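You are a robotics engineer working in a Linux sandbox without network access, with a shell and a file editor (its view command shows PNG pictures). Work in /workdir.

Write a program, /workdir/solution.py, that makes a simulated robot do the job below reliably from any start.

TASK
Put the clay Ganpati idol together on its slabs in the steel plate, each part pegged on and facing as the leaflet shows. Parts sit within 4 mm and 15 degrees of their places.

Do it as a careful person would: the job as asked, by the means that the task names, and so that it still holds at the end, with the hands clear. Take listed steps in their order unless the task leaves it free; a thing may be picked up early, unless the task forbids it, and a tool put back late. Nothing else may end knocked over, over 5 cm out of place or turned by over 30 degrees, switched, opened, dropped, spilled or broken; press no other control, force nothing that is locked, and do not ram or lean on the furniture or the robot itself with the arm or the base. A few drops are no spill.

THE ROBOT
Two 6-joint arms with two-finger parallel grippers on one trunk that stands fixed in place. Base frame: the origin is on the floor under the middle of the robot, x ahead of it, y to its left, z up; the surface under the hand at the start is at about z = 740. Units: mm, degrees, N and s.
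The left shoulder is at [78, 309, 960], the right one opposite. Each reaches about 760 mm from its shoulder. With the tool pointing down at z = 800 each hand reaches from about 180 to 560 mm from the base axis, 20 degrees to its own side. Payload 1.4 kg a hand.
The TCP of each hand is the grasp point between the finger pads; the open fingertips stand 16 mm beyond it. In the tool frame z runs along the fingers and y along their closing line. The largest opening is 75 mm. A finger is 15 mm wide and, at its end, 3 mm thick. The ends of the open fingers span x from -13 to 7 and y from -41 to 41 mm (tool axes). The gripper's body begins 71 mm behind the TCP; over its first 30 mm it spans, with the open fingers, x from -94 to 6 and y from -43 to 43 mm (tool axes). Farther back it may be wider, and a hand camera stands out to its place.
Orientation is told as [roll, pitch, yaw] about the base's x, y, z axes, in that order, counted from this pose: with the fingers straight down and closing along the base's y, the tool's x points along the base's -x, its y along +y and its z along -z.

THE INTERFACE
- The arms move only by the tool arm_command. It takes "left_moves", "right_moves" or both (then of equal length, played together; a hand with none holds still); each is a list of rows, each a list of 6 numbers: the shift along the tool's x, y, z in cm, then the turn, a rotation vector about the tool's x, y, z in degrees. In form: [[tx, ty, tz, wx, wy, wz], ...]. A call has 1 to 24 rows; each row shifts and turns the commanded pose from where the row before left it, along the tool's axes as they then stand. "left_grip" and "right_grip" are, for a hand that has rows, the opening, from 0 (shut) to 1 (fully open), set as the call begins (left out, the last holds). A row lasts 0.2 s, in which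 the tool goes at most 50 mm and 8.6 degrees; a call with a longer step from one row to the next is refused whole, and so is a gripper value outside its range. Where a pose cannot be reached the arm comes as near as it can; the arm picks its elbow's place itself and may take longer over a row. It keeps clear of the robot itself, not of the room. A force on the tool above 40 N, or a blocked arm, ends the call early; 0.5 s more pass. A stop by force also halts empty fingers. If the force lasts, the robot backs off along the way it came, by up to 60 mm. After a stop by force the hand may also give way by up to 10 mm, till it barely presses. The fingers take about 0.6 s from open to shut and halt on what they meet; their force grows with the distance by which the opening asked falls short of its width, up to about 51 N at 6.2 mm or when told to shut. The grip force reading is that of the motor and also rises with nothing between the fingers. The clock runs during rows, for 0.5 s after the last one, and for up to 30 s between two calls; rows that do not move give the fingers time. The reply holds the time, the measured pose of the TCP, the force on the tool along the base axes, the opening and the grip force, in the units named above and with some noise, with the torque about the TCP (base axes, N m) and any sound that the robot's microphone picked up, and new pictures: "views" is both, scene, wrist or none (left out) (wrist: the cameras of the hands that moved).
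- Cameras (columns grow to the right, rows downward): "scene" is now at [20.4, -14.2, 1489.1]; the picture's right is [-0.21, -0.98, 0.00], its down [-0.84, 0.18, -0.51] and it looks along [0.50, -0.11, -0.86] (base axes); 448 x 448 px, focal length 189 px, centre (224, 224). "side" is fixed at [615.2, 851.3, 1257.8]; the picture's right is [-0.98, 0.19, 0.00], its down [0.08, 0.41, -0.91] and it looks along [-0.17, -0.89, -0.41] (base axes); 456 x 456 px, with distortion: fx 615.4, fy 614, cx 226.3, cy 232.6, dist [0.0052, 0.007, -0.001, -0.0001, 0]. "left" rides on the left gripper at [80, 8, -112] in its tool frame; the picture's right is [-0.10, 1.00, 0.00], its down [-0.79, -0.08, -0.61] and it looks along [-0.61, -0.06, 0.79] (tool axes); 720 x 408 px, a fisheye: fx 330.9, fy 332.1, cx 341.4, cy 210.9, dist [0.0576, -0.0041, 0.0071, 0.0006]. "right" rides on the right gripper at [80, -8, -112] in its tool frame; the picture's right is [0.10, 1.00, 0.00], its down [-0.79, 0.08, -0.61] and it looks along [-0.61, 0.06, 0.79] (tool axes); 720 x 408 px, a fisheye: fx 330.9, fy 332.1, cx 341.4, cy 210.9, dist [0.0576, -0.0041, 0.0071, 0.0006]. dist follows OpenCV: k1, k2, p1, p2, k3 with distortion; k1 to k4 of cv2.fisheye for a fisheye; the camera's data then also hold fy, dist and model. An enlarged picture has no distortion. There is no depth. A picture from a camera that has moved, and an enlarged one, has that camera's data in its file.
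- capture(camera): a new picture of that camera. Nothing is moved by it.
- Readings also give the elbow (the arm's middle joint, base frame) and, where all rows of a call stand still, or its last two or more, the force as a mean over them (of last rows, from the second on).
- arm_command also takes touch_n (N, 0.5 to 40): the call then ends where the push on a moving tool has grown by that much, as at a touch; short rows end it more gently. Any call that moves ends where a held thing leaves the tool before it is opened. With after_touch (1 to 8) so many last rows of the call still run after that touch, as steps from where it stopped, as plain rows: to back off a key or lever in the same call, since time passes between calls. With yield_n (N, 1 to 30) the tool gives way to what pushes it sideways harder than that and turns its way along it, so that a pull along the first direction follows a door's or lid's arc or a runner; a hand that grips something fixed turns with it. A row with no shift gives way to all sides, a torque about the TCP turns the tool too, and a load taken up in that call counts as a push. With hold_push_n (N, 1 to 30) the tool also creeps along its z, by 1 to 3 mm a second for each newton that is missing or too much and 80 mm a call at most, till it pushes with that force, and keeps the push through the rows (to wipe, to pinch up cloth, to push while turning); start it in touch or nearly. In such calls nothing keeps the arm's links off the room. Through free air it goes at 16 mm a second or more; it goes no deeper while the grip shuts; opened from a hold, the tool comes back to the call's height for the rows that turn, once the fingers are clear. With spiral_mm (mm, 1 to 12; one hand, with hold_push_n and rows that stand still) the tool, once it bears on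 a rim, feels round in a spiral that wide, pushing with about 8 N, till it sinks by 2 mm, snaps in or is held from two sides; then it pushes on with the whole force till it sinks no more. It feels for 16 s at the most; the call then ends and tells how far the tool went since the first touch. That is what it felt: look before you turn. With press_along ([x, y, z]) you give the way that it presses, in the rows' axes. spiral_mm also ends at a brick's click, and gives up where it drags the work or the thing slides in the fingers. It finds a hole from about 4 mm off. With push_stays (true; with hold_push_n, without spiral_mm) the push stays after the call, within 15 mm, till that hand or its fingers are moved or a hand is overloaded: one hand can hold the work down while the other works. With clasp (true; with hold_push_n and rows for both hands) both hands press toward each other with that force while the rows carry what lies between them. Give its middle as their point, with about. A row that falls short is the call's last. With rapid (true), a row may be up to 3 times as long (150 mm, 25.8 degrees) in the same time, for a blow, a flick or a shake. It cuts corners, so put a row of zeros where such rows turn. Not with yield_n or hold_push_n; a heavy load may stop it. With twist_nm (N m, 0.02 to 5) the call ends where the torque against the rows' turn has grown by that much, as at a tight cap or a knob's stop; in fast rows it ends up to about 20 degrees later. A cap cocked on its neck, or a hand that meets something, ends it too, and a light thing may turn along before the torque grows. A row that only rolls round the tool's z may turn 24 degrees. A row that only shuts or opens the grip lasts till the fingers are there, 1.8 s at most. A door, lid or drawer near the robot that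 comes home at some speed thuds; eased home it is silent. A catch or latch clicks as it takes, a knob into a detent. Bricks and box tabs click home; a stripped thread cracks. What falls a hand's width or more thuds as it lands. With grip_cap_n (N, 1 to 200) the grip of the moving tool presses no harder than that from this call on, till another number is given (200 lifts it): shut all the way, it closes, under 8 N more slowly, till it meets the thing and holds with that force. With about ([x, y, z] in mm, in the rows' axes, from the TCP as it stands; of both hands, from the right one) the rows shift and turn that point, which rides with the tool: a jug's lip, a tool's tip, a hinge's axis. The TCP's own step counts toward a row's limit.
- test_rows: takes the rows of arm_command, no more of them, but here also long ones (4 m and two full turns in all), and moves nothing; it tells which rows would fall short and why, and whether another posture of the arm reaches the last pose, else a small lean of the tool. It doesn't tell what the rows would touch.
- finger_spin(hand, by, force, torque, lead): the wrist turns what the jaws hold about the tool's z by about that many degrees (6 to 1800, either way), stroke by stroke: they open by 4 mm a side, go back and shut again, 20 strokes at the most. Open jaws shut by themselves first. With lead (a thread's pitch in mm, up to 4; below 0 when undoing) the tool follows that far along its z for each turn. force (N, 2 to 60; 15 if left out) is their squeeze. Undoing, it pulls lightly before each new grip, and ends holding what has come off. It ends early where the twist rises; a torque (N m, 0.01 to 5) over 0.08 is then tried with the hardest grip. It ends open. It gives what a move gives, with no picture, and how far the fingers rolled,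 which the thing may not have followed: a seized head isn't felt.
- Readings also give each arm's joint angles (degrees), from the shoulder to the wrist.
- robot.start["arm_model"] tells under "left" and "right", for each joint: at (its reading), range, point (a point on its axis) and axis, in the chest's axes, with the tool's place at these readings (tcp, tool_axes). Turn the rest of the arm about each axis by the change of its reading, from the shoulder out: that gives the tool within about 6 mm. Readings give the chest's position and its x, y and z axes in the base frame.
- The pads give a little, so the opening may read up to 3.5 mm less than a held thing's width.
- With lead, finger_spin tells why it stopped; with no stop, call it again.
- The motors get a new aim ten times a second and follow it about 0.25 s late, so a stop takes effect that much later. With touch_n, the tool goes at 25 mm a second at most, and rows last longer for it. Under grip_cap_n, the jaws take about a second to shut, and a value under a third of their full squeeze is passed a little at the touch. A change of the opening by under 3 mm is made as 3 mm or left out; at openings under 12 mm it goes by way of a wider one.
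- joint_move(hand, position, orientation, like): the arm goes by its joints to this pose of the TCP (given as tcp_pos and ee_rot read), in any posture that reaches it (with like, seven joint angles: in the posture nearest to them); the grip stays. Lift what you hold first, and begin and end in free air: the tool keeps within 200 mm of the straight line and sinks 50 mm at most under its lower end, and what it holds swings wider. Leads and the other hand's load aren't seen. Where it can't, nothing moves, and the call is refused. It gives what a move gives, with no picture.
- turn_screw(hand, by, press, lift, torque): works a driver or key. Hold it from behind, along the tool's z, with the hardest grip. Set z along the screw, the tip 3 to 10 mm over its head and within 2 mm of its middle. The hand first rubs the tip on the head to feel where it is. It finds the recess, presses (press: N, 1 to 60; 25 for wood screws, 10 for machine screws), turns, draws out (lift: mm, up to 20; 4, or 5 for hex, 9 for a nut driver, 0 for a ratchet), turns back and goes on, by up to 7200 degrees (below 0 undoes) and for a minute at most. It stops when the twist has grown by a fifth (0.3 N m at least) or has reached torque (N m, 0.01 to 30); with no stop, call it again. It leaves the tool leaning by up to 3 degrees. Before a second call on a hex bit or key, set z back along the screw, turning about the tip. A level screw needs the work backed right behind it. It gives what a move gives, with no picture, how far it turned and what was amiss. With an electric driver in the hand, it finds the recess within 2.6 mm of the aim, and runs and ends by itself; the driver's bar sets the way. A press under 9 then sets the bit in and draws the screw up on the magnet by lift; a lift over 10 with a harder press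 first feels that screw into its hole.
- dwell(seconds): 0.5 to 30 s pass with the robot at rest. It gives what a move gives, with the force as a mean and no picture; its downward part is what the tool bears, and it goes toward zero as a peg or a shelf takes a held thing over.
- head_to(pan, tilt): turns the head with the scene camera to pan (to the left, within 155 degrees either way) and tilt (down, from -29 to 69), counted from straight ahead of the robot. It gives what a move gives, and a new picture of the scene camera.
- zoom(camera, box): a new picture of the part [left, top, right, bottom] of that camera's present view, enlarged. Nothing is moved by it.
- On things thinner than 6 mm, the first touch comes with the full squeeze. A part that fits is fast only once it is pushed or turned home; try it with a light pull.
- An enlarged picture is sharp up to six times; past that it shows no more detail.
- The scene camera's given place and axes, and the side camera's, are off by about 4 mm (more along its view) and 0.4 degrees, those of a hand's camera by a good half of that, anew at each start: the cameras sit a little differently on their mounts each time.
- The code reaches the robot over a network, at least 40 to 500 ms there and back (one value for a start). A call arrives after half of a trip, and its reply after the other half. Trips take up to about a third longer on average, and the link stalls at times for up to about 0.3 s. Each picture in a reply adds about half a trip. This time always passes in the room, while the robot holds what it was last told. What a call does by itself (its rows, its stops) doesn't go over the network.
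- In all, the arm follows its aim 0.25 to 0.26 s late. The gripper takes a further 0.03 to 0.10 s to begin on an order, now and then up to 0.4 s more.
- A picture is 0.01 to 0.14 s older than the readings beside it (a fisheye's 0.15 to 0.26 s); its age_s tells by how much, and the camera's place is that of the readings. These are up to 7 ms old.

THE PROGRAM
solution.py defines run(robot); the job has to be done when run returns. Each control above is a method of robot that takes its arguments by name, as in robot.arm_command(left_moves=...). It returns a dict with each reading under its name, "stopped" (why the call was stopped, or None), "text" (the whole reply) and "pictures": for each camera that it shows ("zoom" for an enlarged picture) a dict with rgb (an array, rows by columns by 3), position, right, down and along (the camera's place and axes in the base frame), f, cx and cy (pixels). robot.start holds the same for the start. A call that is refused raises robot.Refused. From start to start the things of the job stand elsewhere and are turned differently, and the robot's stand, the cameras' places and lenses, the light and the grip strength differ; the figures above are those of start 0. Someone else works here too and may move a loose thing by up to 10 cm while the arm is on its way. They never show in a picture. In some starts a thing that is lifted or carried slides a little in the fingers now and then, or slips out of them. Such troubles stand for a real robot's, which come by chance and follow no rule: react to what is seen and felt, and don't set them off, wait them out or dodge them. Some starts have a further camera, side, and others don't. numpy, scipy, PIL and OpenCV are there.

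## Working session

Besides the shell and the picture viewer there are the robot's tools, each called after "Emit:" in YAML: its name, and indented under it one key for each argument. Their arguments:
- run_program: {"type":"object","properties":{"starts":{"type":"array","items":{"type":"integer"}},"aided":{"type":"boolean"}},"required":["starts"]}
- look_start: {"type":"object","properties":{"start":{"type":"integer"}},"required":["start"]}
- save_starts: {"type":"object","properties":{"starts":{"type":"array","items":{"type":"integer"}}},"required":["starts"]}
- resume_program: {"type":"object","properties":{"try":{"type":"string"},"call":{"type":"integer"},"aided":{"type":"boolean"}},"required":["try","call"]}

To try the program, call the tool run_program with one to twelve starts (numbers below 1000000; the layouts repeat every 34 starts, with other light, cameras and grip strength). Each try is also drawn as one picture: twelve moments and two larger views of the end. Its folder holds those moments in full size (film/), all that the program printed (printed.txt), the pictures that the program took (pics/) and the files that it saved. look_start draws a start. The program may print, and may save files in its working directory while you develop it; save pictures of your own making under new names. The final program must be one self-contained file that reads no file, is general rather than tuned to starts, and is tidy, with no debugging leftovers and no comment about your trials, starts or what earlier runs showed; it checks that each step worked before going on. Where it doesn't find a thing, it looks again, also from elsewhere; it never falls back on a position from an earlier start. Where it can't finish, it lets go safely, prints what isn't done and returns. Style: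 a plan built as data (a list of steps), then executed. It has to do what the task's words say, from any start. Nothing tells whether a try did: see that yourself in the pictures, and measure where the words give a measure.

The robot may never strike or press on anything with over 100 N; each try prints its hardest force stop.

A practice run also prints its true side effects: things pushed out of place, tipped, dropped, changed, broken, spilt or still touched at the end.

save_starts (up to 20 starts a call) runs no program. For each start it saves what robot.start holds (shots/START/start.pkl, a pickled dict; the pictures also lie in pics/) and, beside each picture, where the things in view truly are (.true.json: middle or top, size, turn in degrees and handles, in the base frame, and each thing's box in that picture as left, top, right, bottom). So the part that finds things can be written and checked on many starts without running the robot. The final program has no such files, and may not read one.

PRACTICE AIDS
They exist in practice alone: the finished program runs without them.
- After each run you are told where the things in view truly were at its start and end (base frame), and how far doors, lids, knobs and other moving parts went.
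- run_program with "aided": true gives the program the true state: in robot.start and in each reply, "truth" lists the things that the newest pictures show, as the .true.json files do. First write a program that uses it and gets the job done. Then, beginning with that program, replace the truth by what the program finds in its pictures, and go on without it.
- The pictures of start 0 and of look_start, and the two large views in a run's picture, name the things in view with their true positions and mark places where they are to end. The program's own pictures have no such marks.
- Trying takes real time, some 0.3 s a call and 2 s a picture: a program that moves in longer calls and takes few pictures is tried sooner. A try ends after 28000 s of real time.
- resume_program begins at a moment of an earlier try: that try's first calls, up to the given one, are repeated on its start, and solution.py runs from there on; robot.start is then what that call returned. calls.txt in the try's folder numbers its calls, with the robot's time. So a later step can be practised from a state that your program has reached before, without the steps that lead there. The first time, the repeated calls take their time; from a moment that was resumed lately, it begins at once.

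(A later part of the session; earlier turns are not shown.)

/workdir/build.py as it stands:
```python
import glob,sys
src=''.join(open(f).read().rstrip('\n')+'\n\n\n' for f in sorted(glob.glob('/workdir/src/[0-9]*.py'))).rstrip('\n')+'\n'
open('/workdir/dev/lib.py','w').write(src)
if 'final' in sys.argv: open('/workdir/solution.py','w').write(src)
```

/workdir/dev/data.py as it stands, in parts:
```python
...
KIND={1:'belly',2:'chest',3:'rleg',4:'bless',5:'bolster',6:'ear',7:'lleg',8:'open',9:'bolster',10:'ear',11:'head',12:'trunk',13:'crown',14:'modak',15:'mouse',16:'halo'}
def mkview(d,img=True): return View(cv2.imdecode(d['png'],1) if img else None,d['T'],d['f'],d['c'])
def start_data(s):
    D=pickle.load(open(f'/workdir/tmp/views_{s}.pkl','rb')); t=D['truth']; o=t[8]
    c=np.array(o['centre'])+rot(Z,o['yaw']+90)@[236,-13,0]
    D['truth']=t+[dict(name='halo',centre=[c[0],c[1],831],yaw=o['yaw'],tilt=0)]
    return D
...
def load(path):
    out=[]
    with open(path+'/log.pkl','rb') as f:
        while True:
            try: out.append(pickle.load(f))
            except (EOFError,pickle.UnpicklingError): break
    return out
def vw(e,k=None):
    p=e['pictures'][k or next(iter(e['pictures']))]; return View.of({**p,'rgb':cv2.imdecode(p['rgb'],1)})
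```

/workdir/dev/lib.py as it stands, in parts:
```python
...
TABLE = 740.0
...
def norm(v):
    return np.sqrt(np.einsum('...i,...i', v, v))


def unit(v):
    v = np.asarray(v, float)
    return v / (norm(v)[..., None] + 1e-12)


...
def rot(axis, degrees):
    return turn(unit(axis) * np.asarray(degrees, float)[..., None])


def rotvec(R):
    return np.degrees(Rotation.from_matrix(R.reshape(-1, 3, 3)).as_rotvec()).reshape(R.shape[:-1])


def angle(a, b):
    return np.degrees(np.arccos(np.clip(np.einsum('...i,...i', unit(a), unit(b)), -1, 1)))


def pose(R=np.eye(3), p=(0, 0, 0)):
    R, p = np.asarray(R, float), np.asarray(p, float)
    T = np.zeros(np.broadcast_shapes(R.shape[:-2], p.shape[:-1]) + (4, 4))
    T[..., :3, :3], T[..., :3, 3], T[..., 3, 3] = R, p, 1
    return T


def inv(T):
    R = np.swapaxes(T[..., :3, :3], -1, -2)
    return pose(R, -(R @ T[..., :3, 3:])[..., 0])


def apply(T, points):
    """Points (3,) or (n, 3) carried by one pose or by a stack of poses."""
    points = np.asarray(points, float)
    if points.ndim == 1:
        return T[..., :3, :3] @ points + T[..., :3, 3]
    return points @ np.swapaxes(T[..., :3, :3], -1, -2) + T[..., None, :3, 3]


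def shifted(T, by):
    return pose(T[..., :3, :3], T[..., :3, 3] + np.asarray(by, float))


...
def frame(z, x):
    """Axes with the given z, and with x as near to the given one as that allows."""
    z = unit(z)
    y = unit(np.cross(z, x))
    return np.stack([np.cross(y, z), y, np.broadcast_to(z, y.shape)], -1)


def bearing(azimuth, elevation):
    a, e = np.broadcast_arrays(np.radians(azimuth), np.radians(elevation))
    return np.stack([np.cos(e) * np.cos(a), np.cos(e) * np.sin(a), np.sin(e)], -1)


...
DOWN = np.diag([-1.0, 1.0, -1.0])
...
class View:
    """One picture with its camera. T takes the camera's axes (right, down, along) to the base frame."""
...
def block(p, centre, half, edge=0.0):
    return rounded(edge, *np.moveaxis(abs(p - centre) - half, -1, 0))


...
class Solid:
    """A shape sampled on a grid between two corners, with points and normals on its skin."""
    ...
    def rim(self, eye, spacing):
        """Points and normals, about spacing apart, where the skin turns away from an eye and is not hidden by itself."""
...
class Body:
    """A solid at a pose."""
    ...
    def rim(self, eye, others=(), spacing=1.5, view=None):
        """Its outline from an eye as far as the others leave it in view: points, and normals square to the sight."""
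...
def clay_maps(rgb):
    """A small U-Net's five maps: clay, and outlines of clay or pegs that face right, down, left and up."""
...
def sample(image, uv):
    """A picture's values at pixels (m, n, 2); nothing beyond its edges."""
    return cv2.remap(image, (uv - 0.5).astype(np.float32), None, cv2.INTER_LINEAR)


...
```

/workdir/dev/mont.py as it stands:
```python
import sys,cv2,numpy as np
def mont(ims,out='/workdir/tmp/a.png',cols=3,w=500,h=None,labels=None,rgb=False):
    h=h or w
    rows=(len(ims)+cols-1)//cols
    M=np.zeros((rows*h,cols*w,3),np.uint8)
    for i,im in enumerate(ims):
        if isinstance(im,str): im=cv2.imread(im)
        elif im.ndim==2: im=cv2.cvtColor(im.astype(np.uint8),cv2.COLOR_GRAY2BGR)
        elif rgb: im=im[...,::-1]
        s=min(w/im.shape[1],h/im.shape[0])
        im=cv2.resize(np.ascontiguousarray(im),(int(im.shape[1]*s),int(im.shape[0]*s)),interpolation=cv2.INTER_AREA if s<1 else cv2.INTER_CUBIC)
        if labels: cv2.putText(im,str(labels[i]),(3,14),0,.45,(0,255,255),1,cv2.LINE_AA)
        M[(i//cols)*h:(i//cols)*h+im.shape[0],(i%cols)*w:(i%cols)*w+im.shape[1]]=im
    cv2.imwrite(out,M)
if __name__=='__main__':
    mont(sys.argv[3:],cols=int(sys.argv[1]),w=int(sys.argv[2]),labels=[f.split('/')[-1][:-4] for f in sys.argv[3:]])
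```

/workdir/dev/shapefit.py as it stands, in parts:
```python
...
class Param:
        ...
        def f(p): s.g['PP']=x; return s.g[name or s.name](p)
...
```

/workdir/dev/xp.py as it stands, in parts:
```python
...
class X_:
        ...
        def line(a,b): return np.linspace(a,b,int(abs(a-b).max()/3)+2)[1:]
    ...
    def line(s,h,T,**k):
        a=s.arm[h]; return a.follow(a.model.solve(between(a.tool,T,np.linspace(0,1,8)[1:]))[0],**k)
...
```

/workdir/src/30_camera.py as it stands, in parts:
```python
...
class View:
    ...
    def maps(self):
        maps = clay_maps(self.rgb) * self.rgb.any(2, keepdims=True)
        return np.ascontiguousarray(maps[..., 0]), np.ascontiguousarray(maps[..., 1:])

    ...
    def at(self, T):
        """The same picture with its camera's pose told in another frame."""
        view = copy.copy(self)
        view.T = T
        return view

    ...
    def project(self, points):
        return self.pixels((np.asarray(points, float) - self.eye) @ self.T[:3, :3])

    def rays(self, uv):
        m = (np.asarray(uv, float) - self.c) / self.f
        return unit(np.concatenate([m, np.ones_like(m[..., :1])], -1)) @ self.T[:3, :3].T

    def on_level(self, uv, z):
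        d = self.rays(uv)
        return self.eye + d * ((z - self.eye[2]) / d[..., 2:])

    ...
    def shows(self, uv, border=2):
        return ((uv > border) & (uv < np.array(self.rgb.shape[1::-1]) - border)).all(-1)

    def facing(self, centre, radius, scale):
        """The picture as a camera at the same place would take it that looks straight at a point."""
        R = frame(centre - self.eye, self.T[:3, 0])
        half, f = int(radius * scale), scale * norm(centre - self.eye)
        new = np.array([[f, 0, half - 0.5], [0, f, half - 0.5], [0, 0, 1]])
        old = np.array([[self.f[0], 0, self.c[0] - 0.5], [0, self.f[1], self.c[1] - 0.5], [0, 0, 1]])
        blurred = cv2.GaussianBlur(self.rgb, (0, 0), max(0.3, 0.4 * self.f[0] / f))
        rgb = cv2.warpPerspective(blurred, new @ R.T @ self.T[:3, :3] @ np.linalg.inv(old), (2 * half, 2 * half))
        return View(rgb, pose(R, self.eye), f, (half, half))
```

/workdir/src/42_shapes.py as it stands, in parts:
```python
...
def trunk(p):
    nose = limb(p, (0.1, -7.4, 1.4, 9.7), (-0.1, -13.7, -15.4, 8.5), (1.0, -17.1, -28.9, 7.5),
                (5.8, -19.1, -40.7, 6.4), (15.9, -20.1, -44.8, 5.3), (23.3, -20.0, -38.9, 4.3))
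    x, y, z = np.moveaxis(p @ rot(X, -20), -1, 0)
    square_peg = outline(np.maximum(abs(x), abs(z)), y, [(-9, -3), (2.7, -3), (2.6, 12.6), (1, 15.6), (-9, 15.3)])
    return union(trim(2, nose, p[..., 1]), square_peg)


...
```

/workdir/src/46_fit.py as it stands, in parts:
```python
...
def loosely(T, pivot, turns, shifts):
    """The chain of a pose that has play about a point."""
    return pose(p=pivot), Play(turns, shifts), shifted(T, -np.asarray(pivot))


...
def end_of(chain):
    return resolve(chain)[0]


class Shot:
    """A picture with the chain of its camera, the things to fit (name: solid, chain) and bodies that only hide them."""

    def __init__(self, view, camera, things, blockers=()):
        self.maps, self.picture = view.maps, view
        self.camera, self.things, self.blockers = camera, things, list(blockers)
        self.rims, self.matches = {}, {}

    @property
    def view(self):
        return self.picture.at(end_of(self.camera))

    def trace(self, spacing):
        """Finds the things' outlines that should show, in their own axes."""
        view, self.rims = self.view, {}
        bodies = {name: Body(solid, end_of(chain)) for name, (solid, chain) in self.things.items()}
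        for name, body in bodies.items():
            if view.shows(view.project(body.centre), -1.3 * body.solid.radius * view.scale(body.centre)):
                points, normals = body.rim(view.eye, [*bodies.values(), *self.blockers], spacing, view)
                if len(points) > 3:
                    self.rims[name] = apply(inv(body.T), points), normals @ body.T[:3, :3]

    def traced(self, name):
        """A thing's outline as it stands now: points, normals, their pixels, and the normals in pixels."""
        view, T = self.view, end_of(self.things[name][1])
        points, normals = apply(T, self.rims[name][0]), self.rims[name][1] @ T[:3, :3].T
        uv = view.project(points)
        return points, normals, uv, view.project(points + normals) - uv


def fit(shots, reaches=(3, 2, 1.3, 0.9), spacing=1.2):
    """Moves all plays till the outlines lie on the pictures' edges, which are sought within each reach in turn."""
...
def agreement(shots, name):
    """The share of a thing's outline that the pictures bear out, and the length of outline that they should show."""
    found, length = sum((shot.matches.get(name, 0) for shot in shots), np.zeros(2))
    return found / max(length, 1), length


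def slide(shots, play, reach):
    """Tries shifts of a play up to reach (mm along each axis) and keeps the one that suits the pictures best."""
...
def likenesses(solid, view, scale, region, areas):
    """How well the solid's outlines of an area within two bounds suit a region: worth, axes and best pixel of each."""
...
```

```bash
cd /workdir
sed -i 's/\[(-9, -3), (2.7, -3), (2.6, 12.6), (1, 15.6), (-9, 15.3)\]/[(-9, -3), (2.6, -3), (2.6, 12.6), (1, 15.5), (-9, 15.5)]/' src/42_shapes.py; python build.py; OMP_NUM_THREADS=1 python -c "
import sys; sys.path.insert(0,'dev'); import lab2"; (OMP_NUM_THREADS=1 python dev/lab012.py >/dev/null &); OMP_NUM_THREADS=1 python dev/inhand.py 5 9 13 | grep -E "modak|crown"; cd dev; (ONE=1 python train.py 9000 0.02 ../tmp/net1.pkl > ../tmp/tr.txt 2>&1 &) ; cd ..; cat > tmp/t1.py <<'E'
import sys; sys.path.insert(0,'/workdir/dev')
from data import *
def ortho(tiles,k=.9):
    eye=tiles[0].eye; f=k*(eye[2]-740); w,h=int(1500*k),int(800*k); R=frame(-Z,-Y); V=View(np.zeros((h,w,3),np.uint8),pose(R,eye),f,((700-eye[1]*-1)*k,(930-eye[0])*k))
    for t in tiles:
        K=lambda v:np.array([[v.f[0],0,v.c[0]-.5],[0,v.f[1],v.c[1]-.5],[0,0,1]]); H=K(V)@R.T@t.T[:3,:3]@np.linalg.inv(K(t))
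        cv2.warpPerspective(t.rgb,H,(w,h),V.rgb,borderMode=cv2.BORDER_TRANSPARENT)
    return V
ims=[]
for s in(0,1,4,6,7,10):
    D=start_data(s); T=[mkview(d) for d in D['views'] if d['h']=='scene']; ims.append(cv2.resize(ortho(T).rgb,None,fx=.7,fy=.7,interpolation=cv2.INTER_AREA))
print(len(T),T[1].f,T[1].rgb.shape)
cv2.imwrite('tmp/a.png',np.concatenate([np.concatenate(ims[i:i+2],1) for i in(0,2,4)])[...,::-1])
E
python tmp/t1.py
```

```text
5 modak [0.9 0.6 0.9 1.  1.  0.9] [-1.6  1.5  0.   1.8  0.2 -1.7] [ 0.4 -0.1] [0.1 2.1] 4
5 crown [0.9 0.9 0.9 1.  0.9 0.9] [ 0.1  0.4  0.3  0.9  1.  -1.1] [ 0.  -0.2] [0.2 0.3] 4
9 modak [1.  1.  0.5 0.6 1.  0.5] [-0.3  0.6 -0.   1.9  0.8  0.5] [-0.4  7.2] [0.8 3.3] 3
9 crown [0.9 0.7 0.9 0.9 0.9 0.9] [ 0.1  0.6  0.1  2.6  0.5 -0.2] [ 0.1 -0.3] [0.7 0.6] 4
13 modak [0.  0.4 0.5 0.8 0.7 0.7] [-0.5 -1.3  0.1 -0.2  1.3 -0.8] [-5.5  3.3] [1.7 1.7] 2
13 crown [0.9 0.8 0.9 0.9 0.9 0.9] [ 0.1 -0.8  0.1  0.   1.7 -1.3] [ 0.2 -0.3] [0.4 0.4] 4
9 [1075.7 1075.7] (448, 448, 3)
```

View /workdir/tmp/a.png

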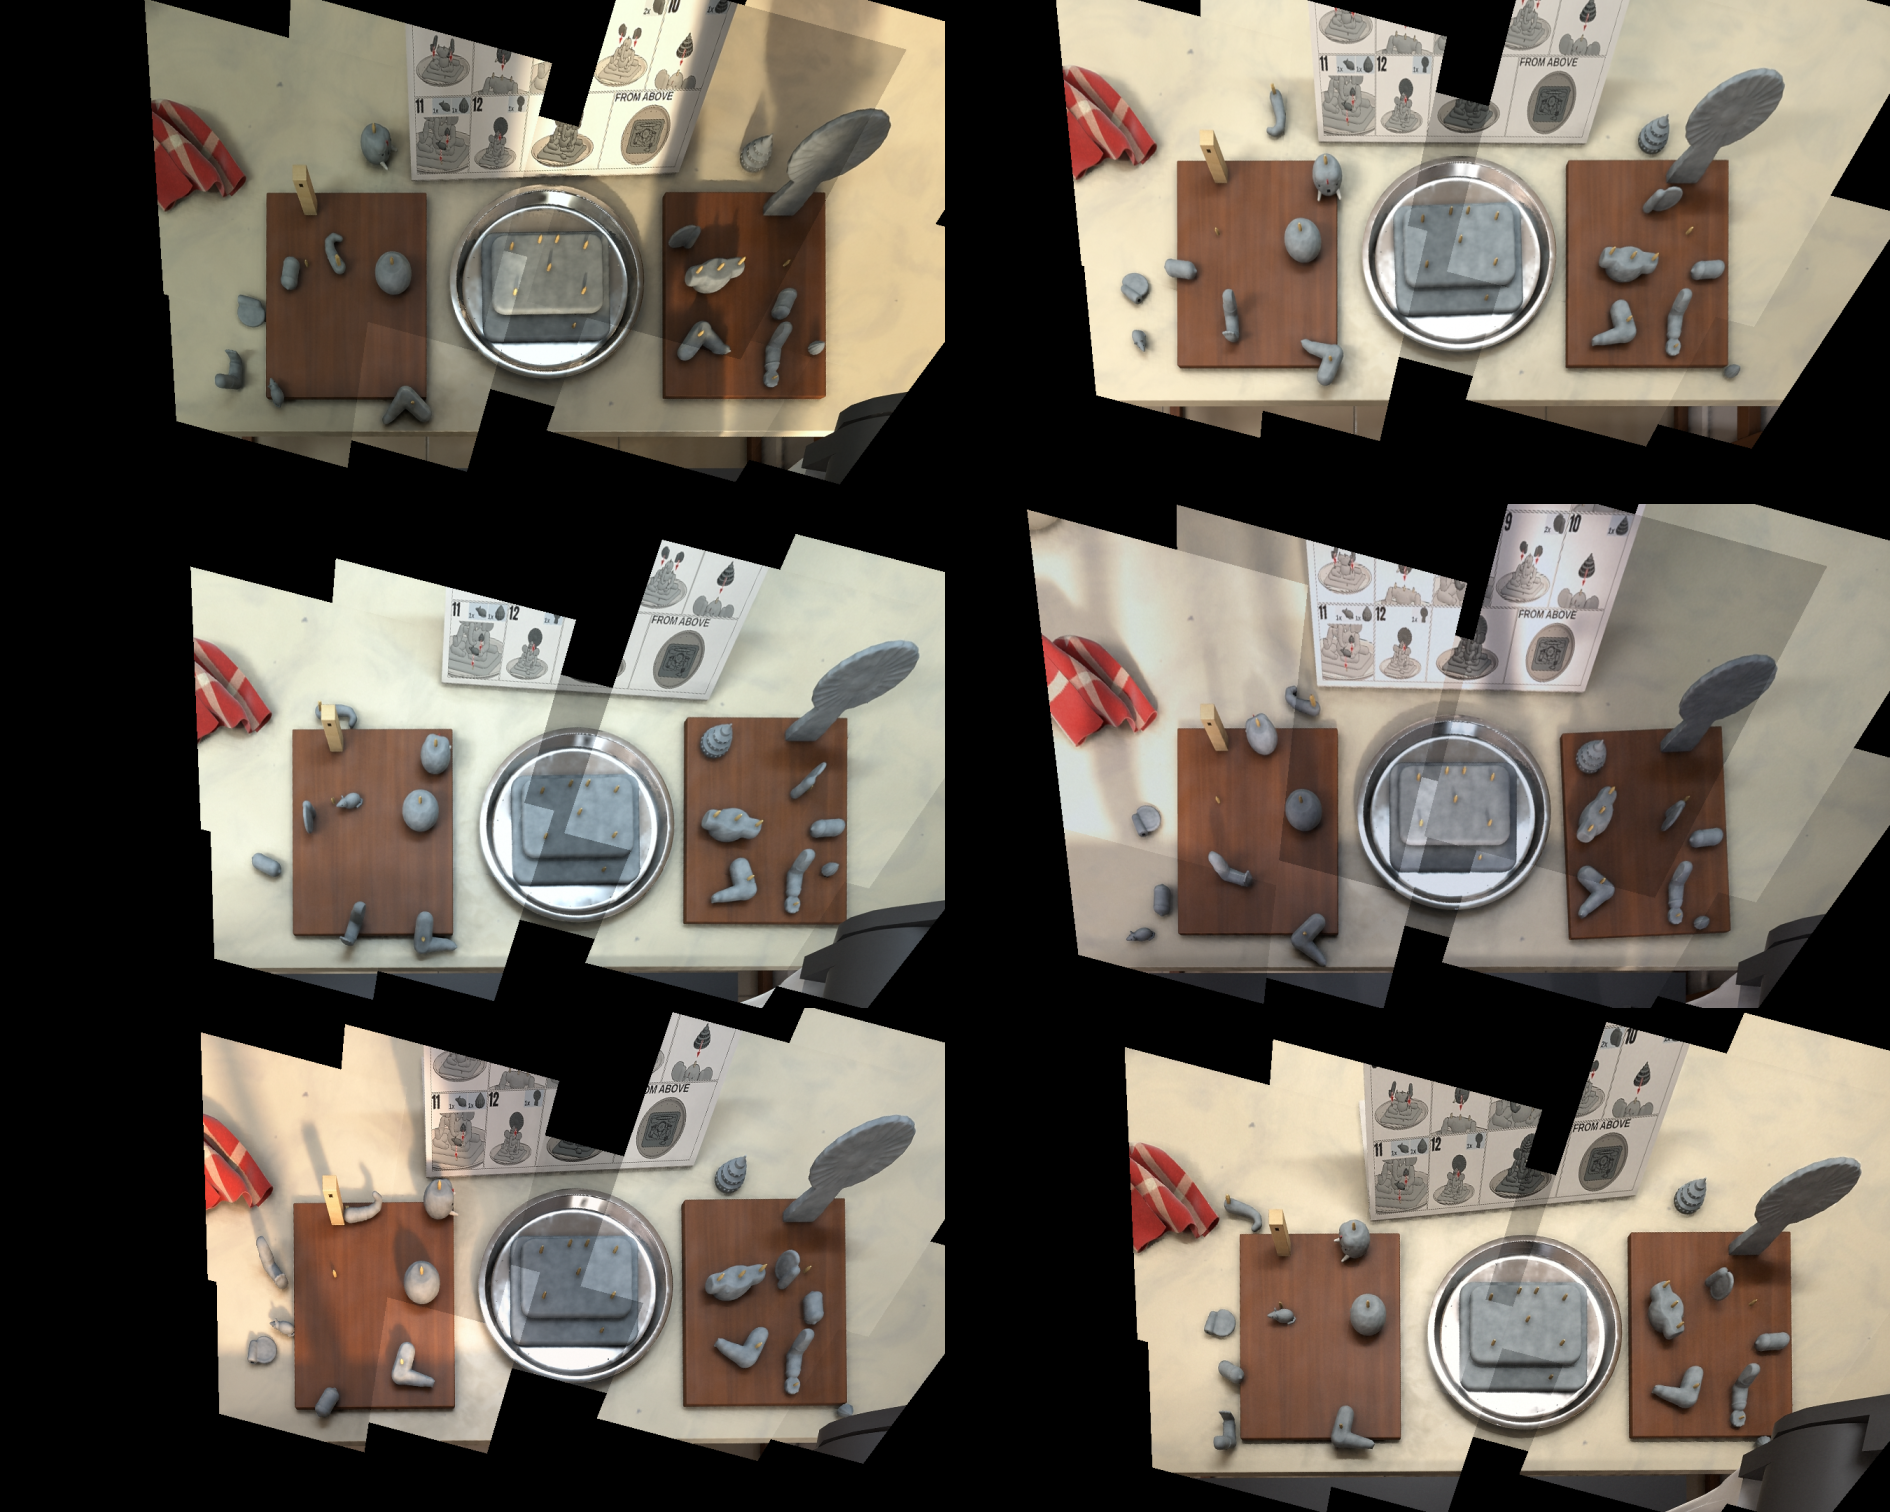

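```bash
cd /workdir; cat > src/43_parts.py <<'E'
# ======================================================================== the kinds of parts, and their places

@dataclass(frozen=True)
class Kind:
    """A shape within two corners, the place where it takes its peg, and the turns about z that leave it alike."""
    shape: object
    low: tuple
    high: tuple
    hole: tuple
    alike: int = 1
    way_in: tuple = (0, 0, -1)

    @functools.cached_property
    def solid(self):
        return Solid(self.shape, self.low, self.high, float(np.clip(norm(np.subtract(self.high, self.low)) / 140, 0.6, 1.3)))


ROUND = 24
SLABS = Kind(slabs, (-101, -91, 0), (101, 81, 40), (0, 0, 0))
BOLSTER = Kind(bolster, (-26, -13, -11), (26, 13, 12), (0, 0, -10.5), 2)
BELLY = Kind(belly, (-28, -28, -28), (28, 28, 28), (0, 0, -28), ROUND)
RIGHT_LEG = Kind(right_leg, (-34, -35, -17), (34, 35, 18), (-14.6, -13, -17))
LEFT_LEG = Kind(left_leg, (-34, -35, -17), (34, 35, 18), (14.6, -13, -17))
CHEST = Kind(chest, (-41, -23, -21), (41, 22, 22), (0, -0.5, -21))
BLESSING_ARM = Kind(blessing_arm, (-13, -32, -24), (12, 32, 25), (1.2, -2.8, -24))
OPEN_ARM = Kind(open_arm, (-10, -44, -24), (15, 41, 25), (1.35, 5, -24))
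HEAD = Kind(head, (-23, -27, -27), (23, 27, 27), (0, 2.1, -27))
TRUNK = Kind(trunk, (-10, -26, -51), (28, 16, 12), (0, 0, 0), way_in=tuple(bearing(90, -20)))
EAR = Kind(ear, (-22, -8, -22), (23, 8, 23), (-13.6, 0, -22))
CROWN = Kind(crown, (-22, -22, -22), (22, 22, 22), (0, 0, -22), ROUND)
MOUSE = Kind(mouse, (-21, -11, -10), (22, 11, 12), (2.3, 0.6, -9.5))
MODAK = Kind(modak, (-10, -10, -11), (10, 10, 11), (0, 0, -11), ROUND)
HALO = Kind(halo, (-53, -8, -79), (53, 8, 80), (0, 0, -79))
FINGER = Kind(finger, (-95, 0, -63), (8, 23, 17), (0, 0, 0))
WRIST = Kind(wrist, (-96, -45, -190), (106, 45, -60), (0, 0, 0))
E
cat > src/48_survey.py <<'E'
# ======================================================================== what stands on the table

BOARD = TABLE + 12


@dataclass(eq=False)
class Box:
    T: np.ndarray
    half: np.ndarray

    @classmethod
    def standing(cls, centre, size, yaw, top):
        return cls(pose(rot(Z, yaw), (*centre, top - 100)), np.array([size[0] / 2, size[1] / 2, 100]))

    def distance(self, points):
        return block((points - self.T[:3, 3]) @ self.T[:3, :3], 0, self.half)


def level_at(boards, points):
    """The height of the table or of the board under points."""
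    level = np.full(np.shape(points)[:-1], TABLE)
    for board in boards:
        level[board.distance(points * np.array([1, 1, 0]) + Z * TABLE) < 0] = BOARD
    return level


def blobs(mask, least):
    """The connected pieces of a mask that have so many pixels at least, the largest first."""
    _, labels, stats, _ = cv2.connectedComponentsWithStats(np.uint8(mask))
    sizes = stats[:, cv2.CC_STAT_AREA]
    return (labels == k for k in np.argsort(-sizes) if k and sizes[k] >= least)


def pixels_of(mask):
    return np.argwhere(mask)[:, ::-1] + 0.5


def grown(mask, pixels):
    """A mask widened, or narrowed by a negative number."""
    disc = cv2.getStructuringElement(cv2.MORPH_ELLIPSE, (2 * int(abs(pixels) + 0.5) + 1,) * 2)
    return (cv2.dilate if pixels > 0 else cv2.erode)(np.uint8(mask), disc) > 0


def silhouette(body, view, margin=0.0):
    uv = view.project(apply(body.T, body.solid.points))
    mask = np.zeros(view.rgb.shape[:2], bool)
    mask[tuple(uv[view.shows(uv, 0)].astype(int).T[::-1])] = True
    scale = view.scale(body.centre)
    return grown(grown(mask, (margin + 1) * scale), -scale) if mask.any() else mask


def mosaic(tiles, whole, low, high):
    """Enlarged pictures from one eye, matched in brightness to the whole one, as one that looks straight down."""
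    eye, scale = whole.eye, 1.2
    size = np.int32(scale * np.subtract(high, low))
    plan = View(np.zeros((*size, 3), np.uint8), pose(frame(-Z, -Y), eye), scale * (eye[2] - TABLE),
                scale * (np.array(high) - eye[:2])[::-1])
    total, weights = np.zeros((*size, 3), np.float32), np.full((*size, 1), 1e-6, np.float32)
    for tile in tiles:
        height, width = tile.rgb.shape[:2]
        uv = np.dstack(np.meshgrid(np.linspace(20, width - 20, 25), np.linspace(20, height - 20, 25)))
        gain = np.median((sample(whole.rgb, whole.project(eye + 500 * tile.rays(uv))) + 1.0) / (sample(tile.rgb, uv) + 1.0),
                         (0, 1))
        weight = plan.repaint(tile, np.float32(np.outer(np.hanning(height), np.hanning(width)) ** 2))[..., None]
        total += plan.repaint(tile) * np.float32(gain) * weight
        weights += weight
    total /= weights
    plan.rgb = np.uint8(np.minimum(total * (165 / np.percentile(total[::8, ::8].mean(2), 70)), 255))
    return plan


def find_base(plan):
    """The slabs' pose: they are the largest oblong of clay."""
    found = []
    for blob in blobs(grown(grown(plan.clay > 0.5, 8), -8), 15000):
        centre, size, yaw = cv2.minAreaRect(np.float32(plan.on_level(pixels_of(blob), TABLE + 15)[:, :2]))
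        for half_turn in (0, 180):
            T = pose(rot(Z, yaw + half_turn + 90 * (size[0] < size[1])), (*centre, TABLE))
            chain = loosely(T, T[:3, 3], (0, 0, 8), (15, 15, 0))
            shots = [Shot(plan.facing(T[:3, 3], 170, 1.3), (), {SLABS: (SLABS.solid, chain)})]
            slide(shots, chain[1], (20, 20, 0))
            fit(shots, (6, 5, 4, 3, 2, 1.5), 2.5)
            found.append((agreement(shots, SLABS)[0], end_of(chain)))
    share, T = max(found, key=lambda entry: entry[0], default=(0, None))
    return T if share > 0.35 else None


def find_furniture(plan, base):
    """The boards, and boxes round what else is in the way: pegs and post on the boards, cloth, pots, the leaflet."""
    def footprint(mask, level):
        return cv2.minAreaRect(np.float32(plan.on_level(pixels_of(mask), level)[:, :2]))

    r, g, b = np.moveaxis(np.log(cv2.GaussianBlur(plan.rgb, (0, 0), 1) + np.float32(8)), 2, 0)
    clay = grown(plan.clay > 0.5, 3)
    plate = cv2.circle(np.zeros(clay.shape, np.uint8), np.int32(plan.project(base[:3, 3] + 12 * Z)), 190, 1, -1) > 0
    ground = np.median((r - g)[plan.rgb.any(2) & (r > 4.6)])
    ruddy = grown(grown((r - g > ground + 0.2) & ~plate, -2), 2)
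    boards, others, on_board = [], [], np.zeros(clay.shape, np.uint8)
    for blob in blobs(grown(grown(ruddy, 5), -5), 1500):
        centre, size, yaw = footprint(blob, BOARD - 4)
        if min(size) > 120 and blob.sum() > 0.7 * 1.44 * size[0] * size[1] and np.median((g - b)[blob]) > 0.12:
            boards.append(Box.standing(centre, size, yaw, BOARD))
            cv2.fillConvexPoly(on_board, cv2.convexHull(np.int32(pixels_of(blob))), 1)
        elif min(size) > 35 and centre[0] > base[0, 3] - 200:
            others.append(Box.standing(*footprint(blob, TABLE + 10), TABLE + 55))
    tan = grown(on_board, -3) & ~clay & (g - b > 0.25) & (g > np.median(g[on_board > 0]) + 0.2) & ~ruddy
    for blob in blobs(tan, 15):
        points = plan.on_level(pixels_of(blob), BOARD)[:, :2]
        away = unit(points.mean(0) - plan.eye[:2])
        foot = points[points @ away < (points @ away).min() + 6].mean(0)
        tall = blob.sum() > 250
        others.append(Box.standing(foot + 10 * away * tall, (26, 26) if tall else (6, 6), np.degrees(np.arctan2(*base[1::-1, 0])),
                                   BOARD + (84 if tall else 12)))
    ink = cv2.morphologyEx(g, cv2.MORPH_BLACKHAT, np.ones((7, 7), np.uint8)) > 0.13
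    ink &= ~(plate | grown(clay | ruddy | (on_board > 0) | ~plan.rgb.any(2), 7))
    for blob in itertools.islice(blobs(grown(grown(grown(ink, 26), -36), 10), 25000), 1):
        hull = plan.on_level(cv2.convexHull(np.float32(pixels_of(blob)))[:, 0], TABLE)
        sides = np.roll(hull, -1, 0) - hull
        k = np.argmax(norm(sides) * (angle(np.cross(Z, sides), hull.mean(0) - plan.eye) < 90) * abs(unit(sides)[:, 1]))
        print(norm(sides[k]))
        R = frame(Z, sides[k] * -np.sign(sides[k][1]))
        others.append(Box(pose(R, hull[k] + sides[k] / 2 - 14 * R[:, 1]) @ pose(rot(X, -34)) @ pose(p=(0, 100, 130)),
                          np.array([225, 100, 200])))
    return boards, others


@dataclass(eq=False)
class Guess:
    kind: Kind
    T: np.ndarray
    worth: float
    share: float = 0.0


def set_down(kind, T, eye, boards):
    """The pose moved along the sight from an eye until the part rests on the table or a board."""
    points = apply(T, kind.solid.points[::7])
    way = points.mean(0) - eye
    way /= -way[2]
    drop = points[:, 2].min() - TABLE - 6
    for _ in range(2):
        drop = (points[:, 2] - level_at(boards, points + drop * way)).min()
    return shifted(T, drop * way)


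def stood_up(R):
    return rot(np.cross(R[:, 2], Z), angle(R[:, 2], Z)) @ R


def guesses(view, region, kinds, boards, blockers, whole=True):
    """What may lie in a region of a picture that faces it, and how; the likeliest first."""
    scale = view.scale(view.on_level(view.c, BOARD + 10))
    area, rough = region.sum() / scale ** 2, []
    for kind in kinds:
        worth, axes, uv = likenesses(kind.solid, view, scale, region, np.multiply(area, (0.72, 1.4) if whole else (0.15, 3)))
        tilts = angle(axes[:, :, 2], Z)
        for pool, count in ((tilts < 17, 2), (tilts >= 17, 4)):
            for _ in range(count if kind.alike < ROUND else count // 2):
                if pool.any():
                    k = np.flatnonzero(pool)[worth[pool].argmax()]
                    R = stood_up(axes[k]) if tilts[k] < 17 else axes[k]
                    T = pose(R, view.on_level(uv[k], BOARD + 10) - R @ kind.solid.centre)
                    rough.append(Guess(kind, T, worth[k] * (1.15 if tilts[k] < 17 else 1)))
                    like = angle(axes[:, :, 2], R[:, 2]) < 30
                    pool &= ~(like & ((angle(axes[:, :, 0], R[:, 0]) < 30) | (kind.alike == ROUND)))
    refined = []
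    for guess in sorted(rough, key=lambda guess: -guess.worth)[:14 if whole else 24]:
        solid, upright = guess.kind.solid, guess.T[2, 2] > 0.999
        T = set_down(guess.kind, guess.T, view.eye, boards)
        chain = loosely(T, apply(T, solid.centre), (2, 2, 15) if upright else 15, (6, 6, 1))
        shots = [Shot(view, (), {guess: (solid, chain)}, blockers)]
        fit(shots, np.maximum(solid.radius / np.array([10, 14, 20, 40]), 1.3), max(1.3, solid.radius / 25))
        share, length = agreement(shots, guess)
        covered = silhouette(Body(solid, end_of(chain)), view)
        worth = (2 * share - 1) * length + ((covered & region).sum() - 2 * (covered * (1 - view.clay)).sum()) / scale ** 2 / 12
        refined.append(Guess(guess.kind, set_down(guess.kind, end_of(chain), view.eye, boards), worth + 8 * upright, share))
    return sorted(refined, key=lambda guess: -guess.worth)


def recognise(view, wanted, known, boards, within):
    """Finds loose parts of the wanted kinds in a picture, apart from known bodies, at places that within() allows."""
    wanted, known, found = list(wanted), list(known), []
    free = grown(grown(view.clay > 0.5, 1), -1)
    for body in known:
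        free &= ~silhouette(body, view, 2)
    for whole, least in ((True, 0.75), (False, 0.6), (False, 0.4)):
        options = []
        for blob in blobs(grown(grown(free, -2), 2), 60) if wanted else ():
            uv = pixels_of(blob)
            centre = view.on_level((uv.min(0) + uv.max(0)) / 2, BOARD + 10)
            size = norm(uv.max(0) - uv.min(0)) / 2 / view.scale(centre)
            if within(centre) and 7 < size < 150:
                close = view.facing(centre, size + 25, 1.6)
                region = close.repaint(view, np.uint8(blob)) > 0
                likely = guesses(close, region, dict.fromkeys(wanted), boards, known, whole)
                options += [[guess for guess in likely if guess.worth > 0.75 * likely[0].worth or not whole]]
        while options := [left for option in options if (left := [guess for guess in option if guess.kind in wanted])]:
            best = options.pop(int(np.argmax([option[0].share for option in options])))[0]
            if best.share > least:
                wanted.remove(best.kind)
                known.append(Body(best.kind.solid, best.T))
                free &= ~silhouette(known[-1], view, 2)
                found.append(best)
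    return found
E
python - <<'E'
s=open('/workdir/src/30_camera.py').read()
i=s.index("    def facing(self")
s=s[:i]+'''    def repaint(self, other, image=None):
        """Another view's picture, or a map laid over that, as this camera sees it from the same place."""
        mine, its = (np.array([[v.f[0], 0, v.c[0] - 0.5], [0, v.f[1], v.c[1] - 0.5], [0, 0, 1]]) for v in (self, other))
        return cv2.warpPerspective(other.rgb if image is None else image,
                                   mine @ self.T[:3, :3].T @ other.T[:3, :3] @ np.linalg.inv(its), self.rgb.shape[1::-1])

    def facing(self, centre, radius, scale):
        """The picture as a camera at the same place would take it that looks straight at a point."""
        half = int(radius * scale)
        view = View(np.zeros((2 * half, 2 * half, 3), np.uint8), pose(frame(centre - self.eye, self.T[:3, 0]), self.eye),
                    scale * norm(centre - self.eye), (half, half))
        view.rgb = view.repaint(self, cv2.GaussianBlur(self.rgb, (0, 0), max(0.3, 0.35 * self.f[0] / view.f[0])))
        return view
'''
s=s.replace('''        maps = clay_maps(self.rgb) * self.rgb.any(2, keepdims=True)
''','''        band = 16 * max(10, 16000 // self.rgb.shape[1])
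        tops = range(0, len(self.rgb), band)
        maps = np.concatenate([clay_maps(self.rgb[max(top - 48, 0):top + band + 48])[min(top, 48):][:band] for top in tops])
        maps *= self.rgb.any(2, keepdims=True)
''')
open('/workdir/src/30_camera.py','w').write(s)
s=open('/workdir/src/46_fit.py').read()
s=s.replace('''    """A picture with the chain of its camera, the things to fit (name: solid, chain) and bodies that only hide them."""''','''    """A picture, the chain that moves its camera, things to fit (name: solid, chain) and bodies that only hide them."""''')
s=s.replace("self.camera, self.things, self.blockers = camera, things, list(blockers)","self.camera, self.things, self.blockers = camera or (view.T,), things, list(blockers)")
open('/workdir/src/46_fit.py','w').write(s)
E
python build.py; cat > tmp/sv.py <<'E'
import sys; sys.path.insert(0,'/workdir/dev')
from data import *
K=dict(belly=BELLY,chest=CHEST,rleg=RIGHT_LEG,lleg=LEFT_LEG,bless=BLESSING_ARM,open=OPEN_ARM,bolster=BOLSTER,ear=EAR,head=HEAD,trunk=TRUNK,crown=CROWN,modak=MODAK,mouse=MOUSE,halo=HALO)
def plan_of(s):
    D=start_data(s); T=[mkview(d) for d in D['views'] if d['h']=='scene']; L=load(f'runs/007_start{s}'); e=[e for e in L if 'scene' in e['pictures']][-1]; w=vw(e,'scene'); z=[e for e in L if e['_tag']=='base'][0]
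    sc=T[0].T@inv(vw(z).T); return D,mosaic(T,w.at(sc@w.T),(150,-760),(930,600))
def boxes(im,v,bs,col):
    for b in bs:
        c=np.array(list(itertools.product([-1,1],repeat=3)))*b.half; P=apply(b.T,c); P[:,2]=np.maximum(P[:,2],740); uv=v.project(P).astype(int)
        for i,j in itertools.combinations(range(8),2):
            if bin(i^j).count('1')==1: cv2.line(im,uv[i],uv[j],col,2)
if __name__=='__main__':
  ims=[]
  for s in map(int,sys.argv[1:]):
    t0=time.process_time(); D,p=plan_of(s); t1=time.process_time(); B=find_base(p); t2=time.process_time(); boards,others=find_furniture(p,B); t3=time.process_time()
    F=recognise(p,[K[k] for k in KIND.values()],[Body(SLABS.solid,B)],boards,lambda c:norm((c-B[:3,3])[:2])>150 and c[0]<B[0,3]+330 and c[0]>B[0,3]-260); P=pickle.load(open(f'tmp/poses_{s}.pkl','rb')); out=[]
    for i,k in KIND.items():
        g=min([g for g in F if g.kind is K[k]],key=lambda g:norm(g.T[:3,3]-P[i][:3,3]),default=None)
        if g is None: out.append(k+' MISSING'); continue
        d=norm(g.T[:3,3]-P[i][:3,3]); a=min(norm(rotvec(P[i][:3,:3].T@g.T[:3,:3]@rot(Z,360/g.kind.alike*n))) for n in range(g.kind.alike))
        if d>6 or a>12 or g.share<.7: out.append('%s d%.0f a%.0f q%.2f'%(k,d,a,g.share))
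    print(s,'%.1f %.1f %.1f %.1f'%(t1-t0,t2-t1,t3-t2,time.process_time()-t3),B[:2,3]-D['B'][:2,3],len(boards),len(others),out,flush=True)
    im=p.rgb.copy(); boxes(im,p,boards,(0,255,255)); boxes(im,p,others,(255,0,255))
    for g in F:
        for q in p.project(Body(g.kind.solid,g.T).rim(p.eye)[0]).astype(int): cv2.circle(im,q,1,(0,255,0) if g.share>.7 else (255,0,0),-1)
    ims.append(cv2.resize(im[:,150:],None,fx=.62,fy=.62,interpolation=cv2.INTER_AREA))
  ims=(ims+[ims[0]*0])[:6]; cv2.imwrite('tmp/a.png',np.concatenate([np.concatenate(ims[i:i+2],1) for i in range(0,len(ims)-1,2)])[...,::-1])
E
OMP_NUM_THREADS=1 python tmp/sv.py 0 1 4 7; cat tmp/tr.txt | tail -2
```

```text
174.42365410425586
0 0.6 4.4 0.3 13.4 [-0.3  0.1] 2 5 ['bolster d14 a130 q0.99', 'ear d27 a59 q0.82', 'head d5 a2 q0.63', 'halo MISSING']
185.0675552331039
1 0.6 2.0 0.3 6.9 [-0.  -0.1] 2 5 ['bolster d6 a114 q0.99', 'head d4 a44 q0.51', 'crown d5 a3 q0.68', 'modak d14 a78 q0.92', 'halo MISSING']
4 0.6 2.4 0.3 13.7 [-0.4 -0.1] 2 3 ['bolster d4 a113 q0.99', 'ear d4 a156 q0.94', 'head d3 a179 q0.66', 'trunk d39 a108 q0.44', 'halo MISSING']
172.64285550094706
7 0.5 2.2 0.3 6.5 [-0.3 -0.1] 2 4 ['ear d20 a64 q0.84', 'trunk d6 a10 q0.86', 'modak d5 a84 q0.88', 'mouse d8 a31 q0.64', 'halo MISSING']
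900 105s [0.1008 0.4935]
1350 160s [0.1217 0.525 ]
```

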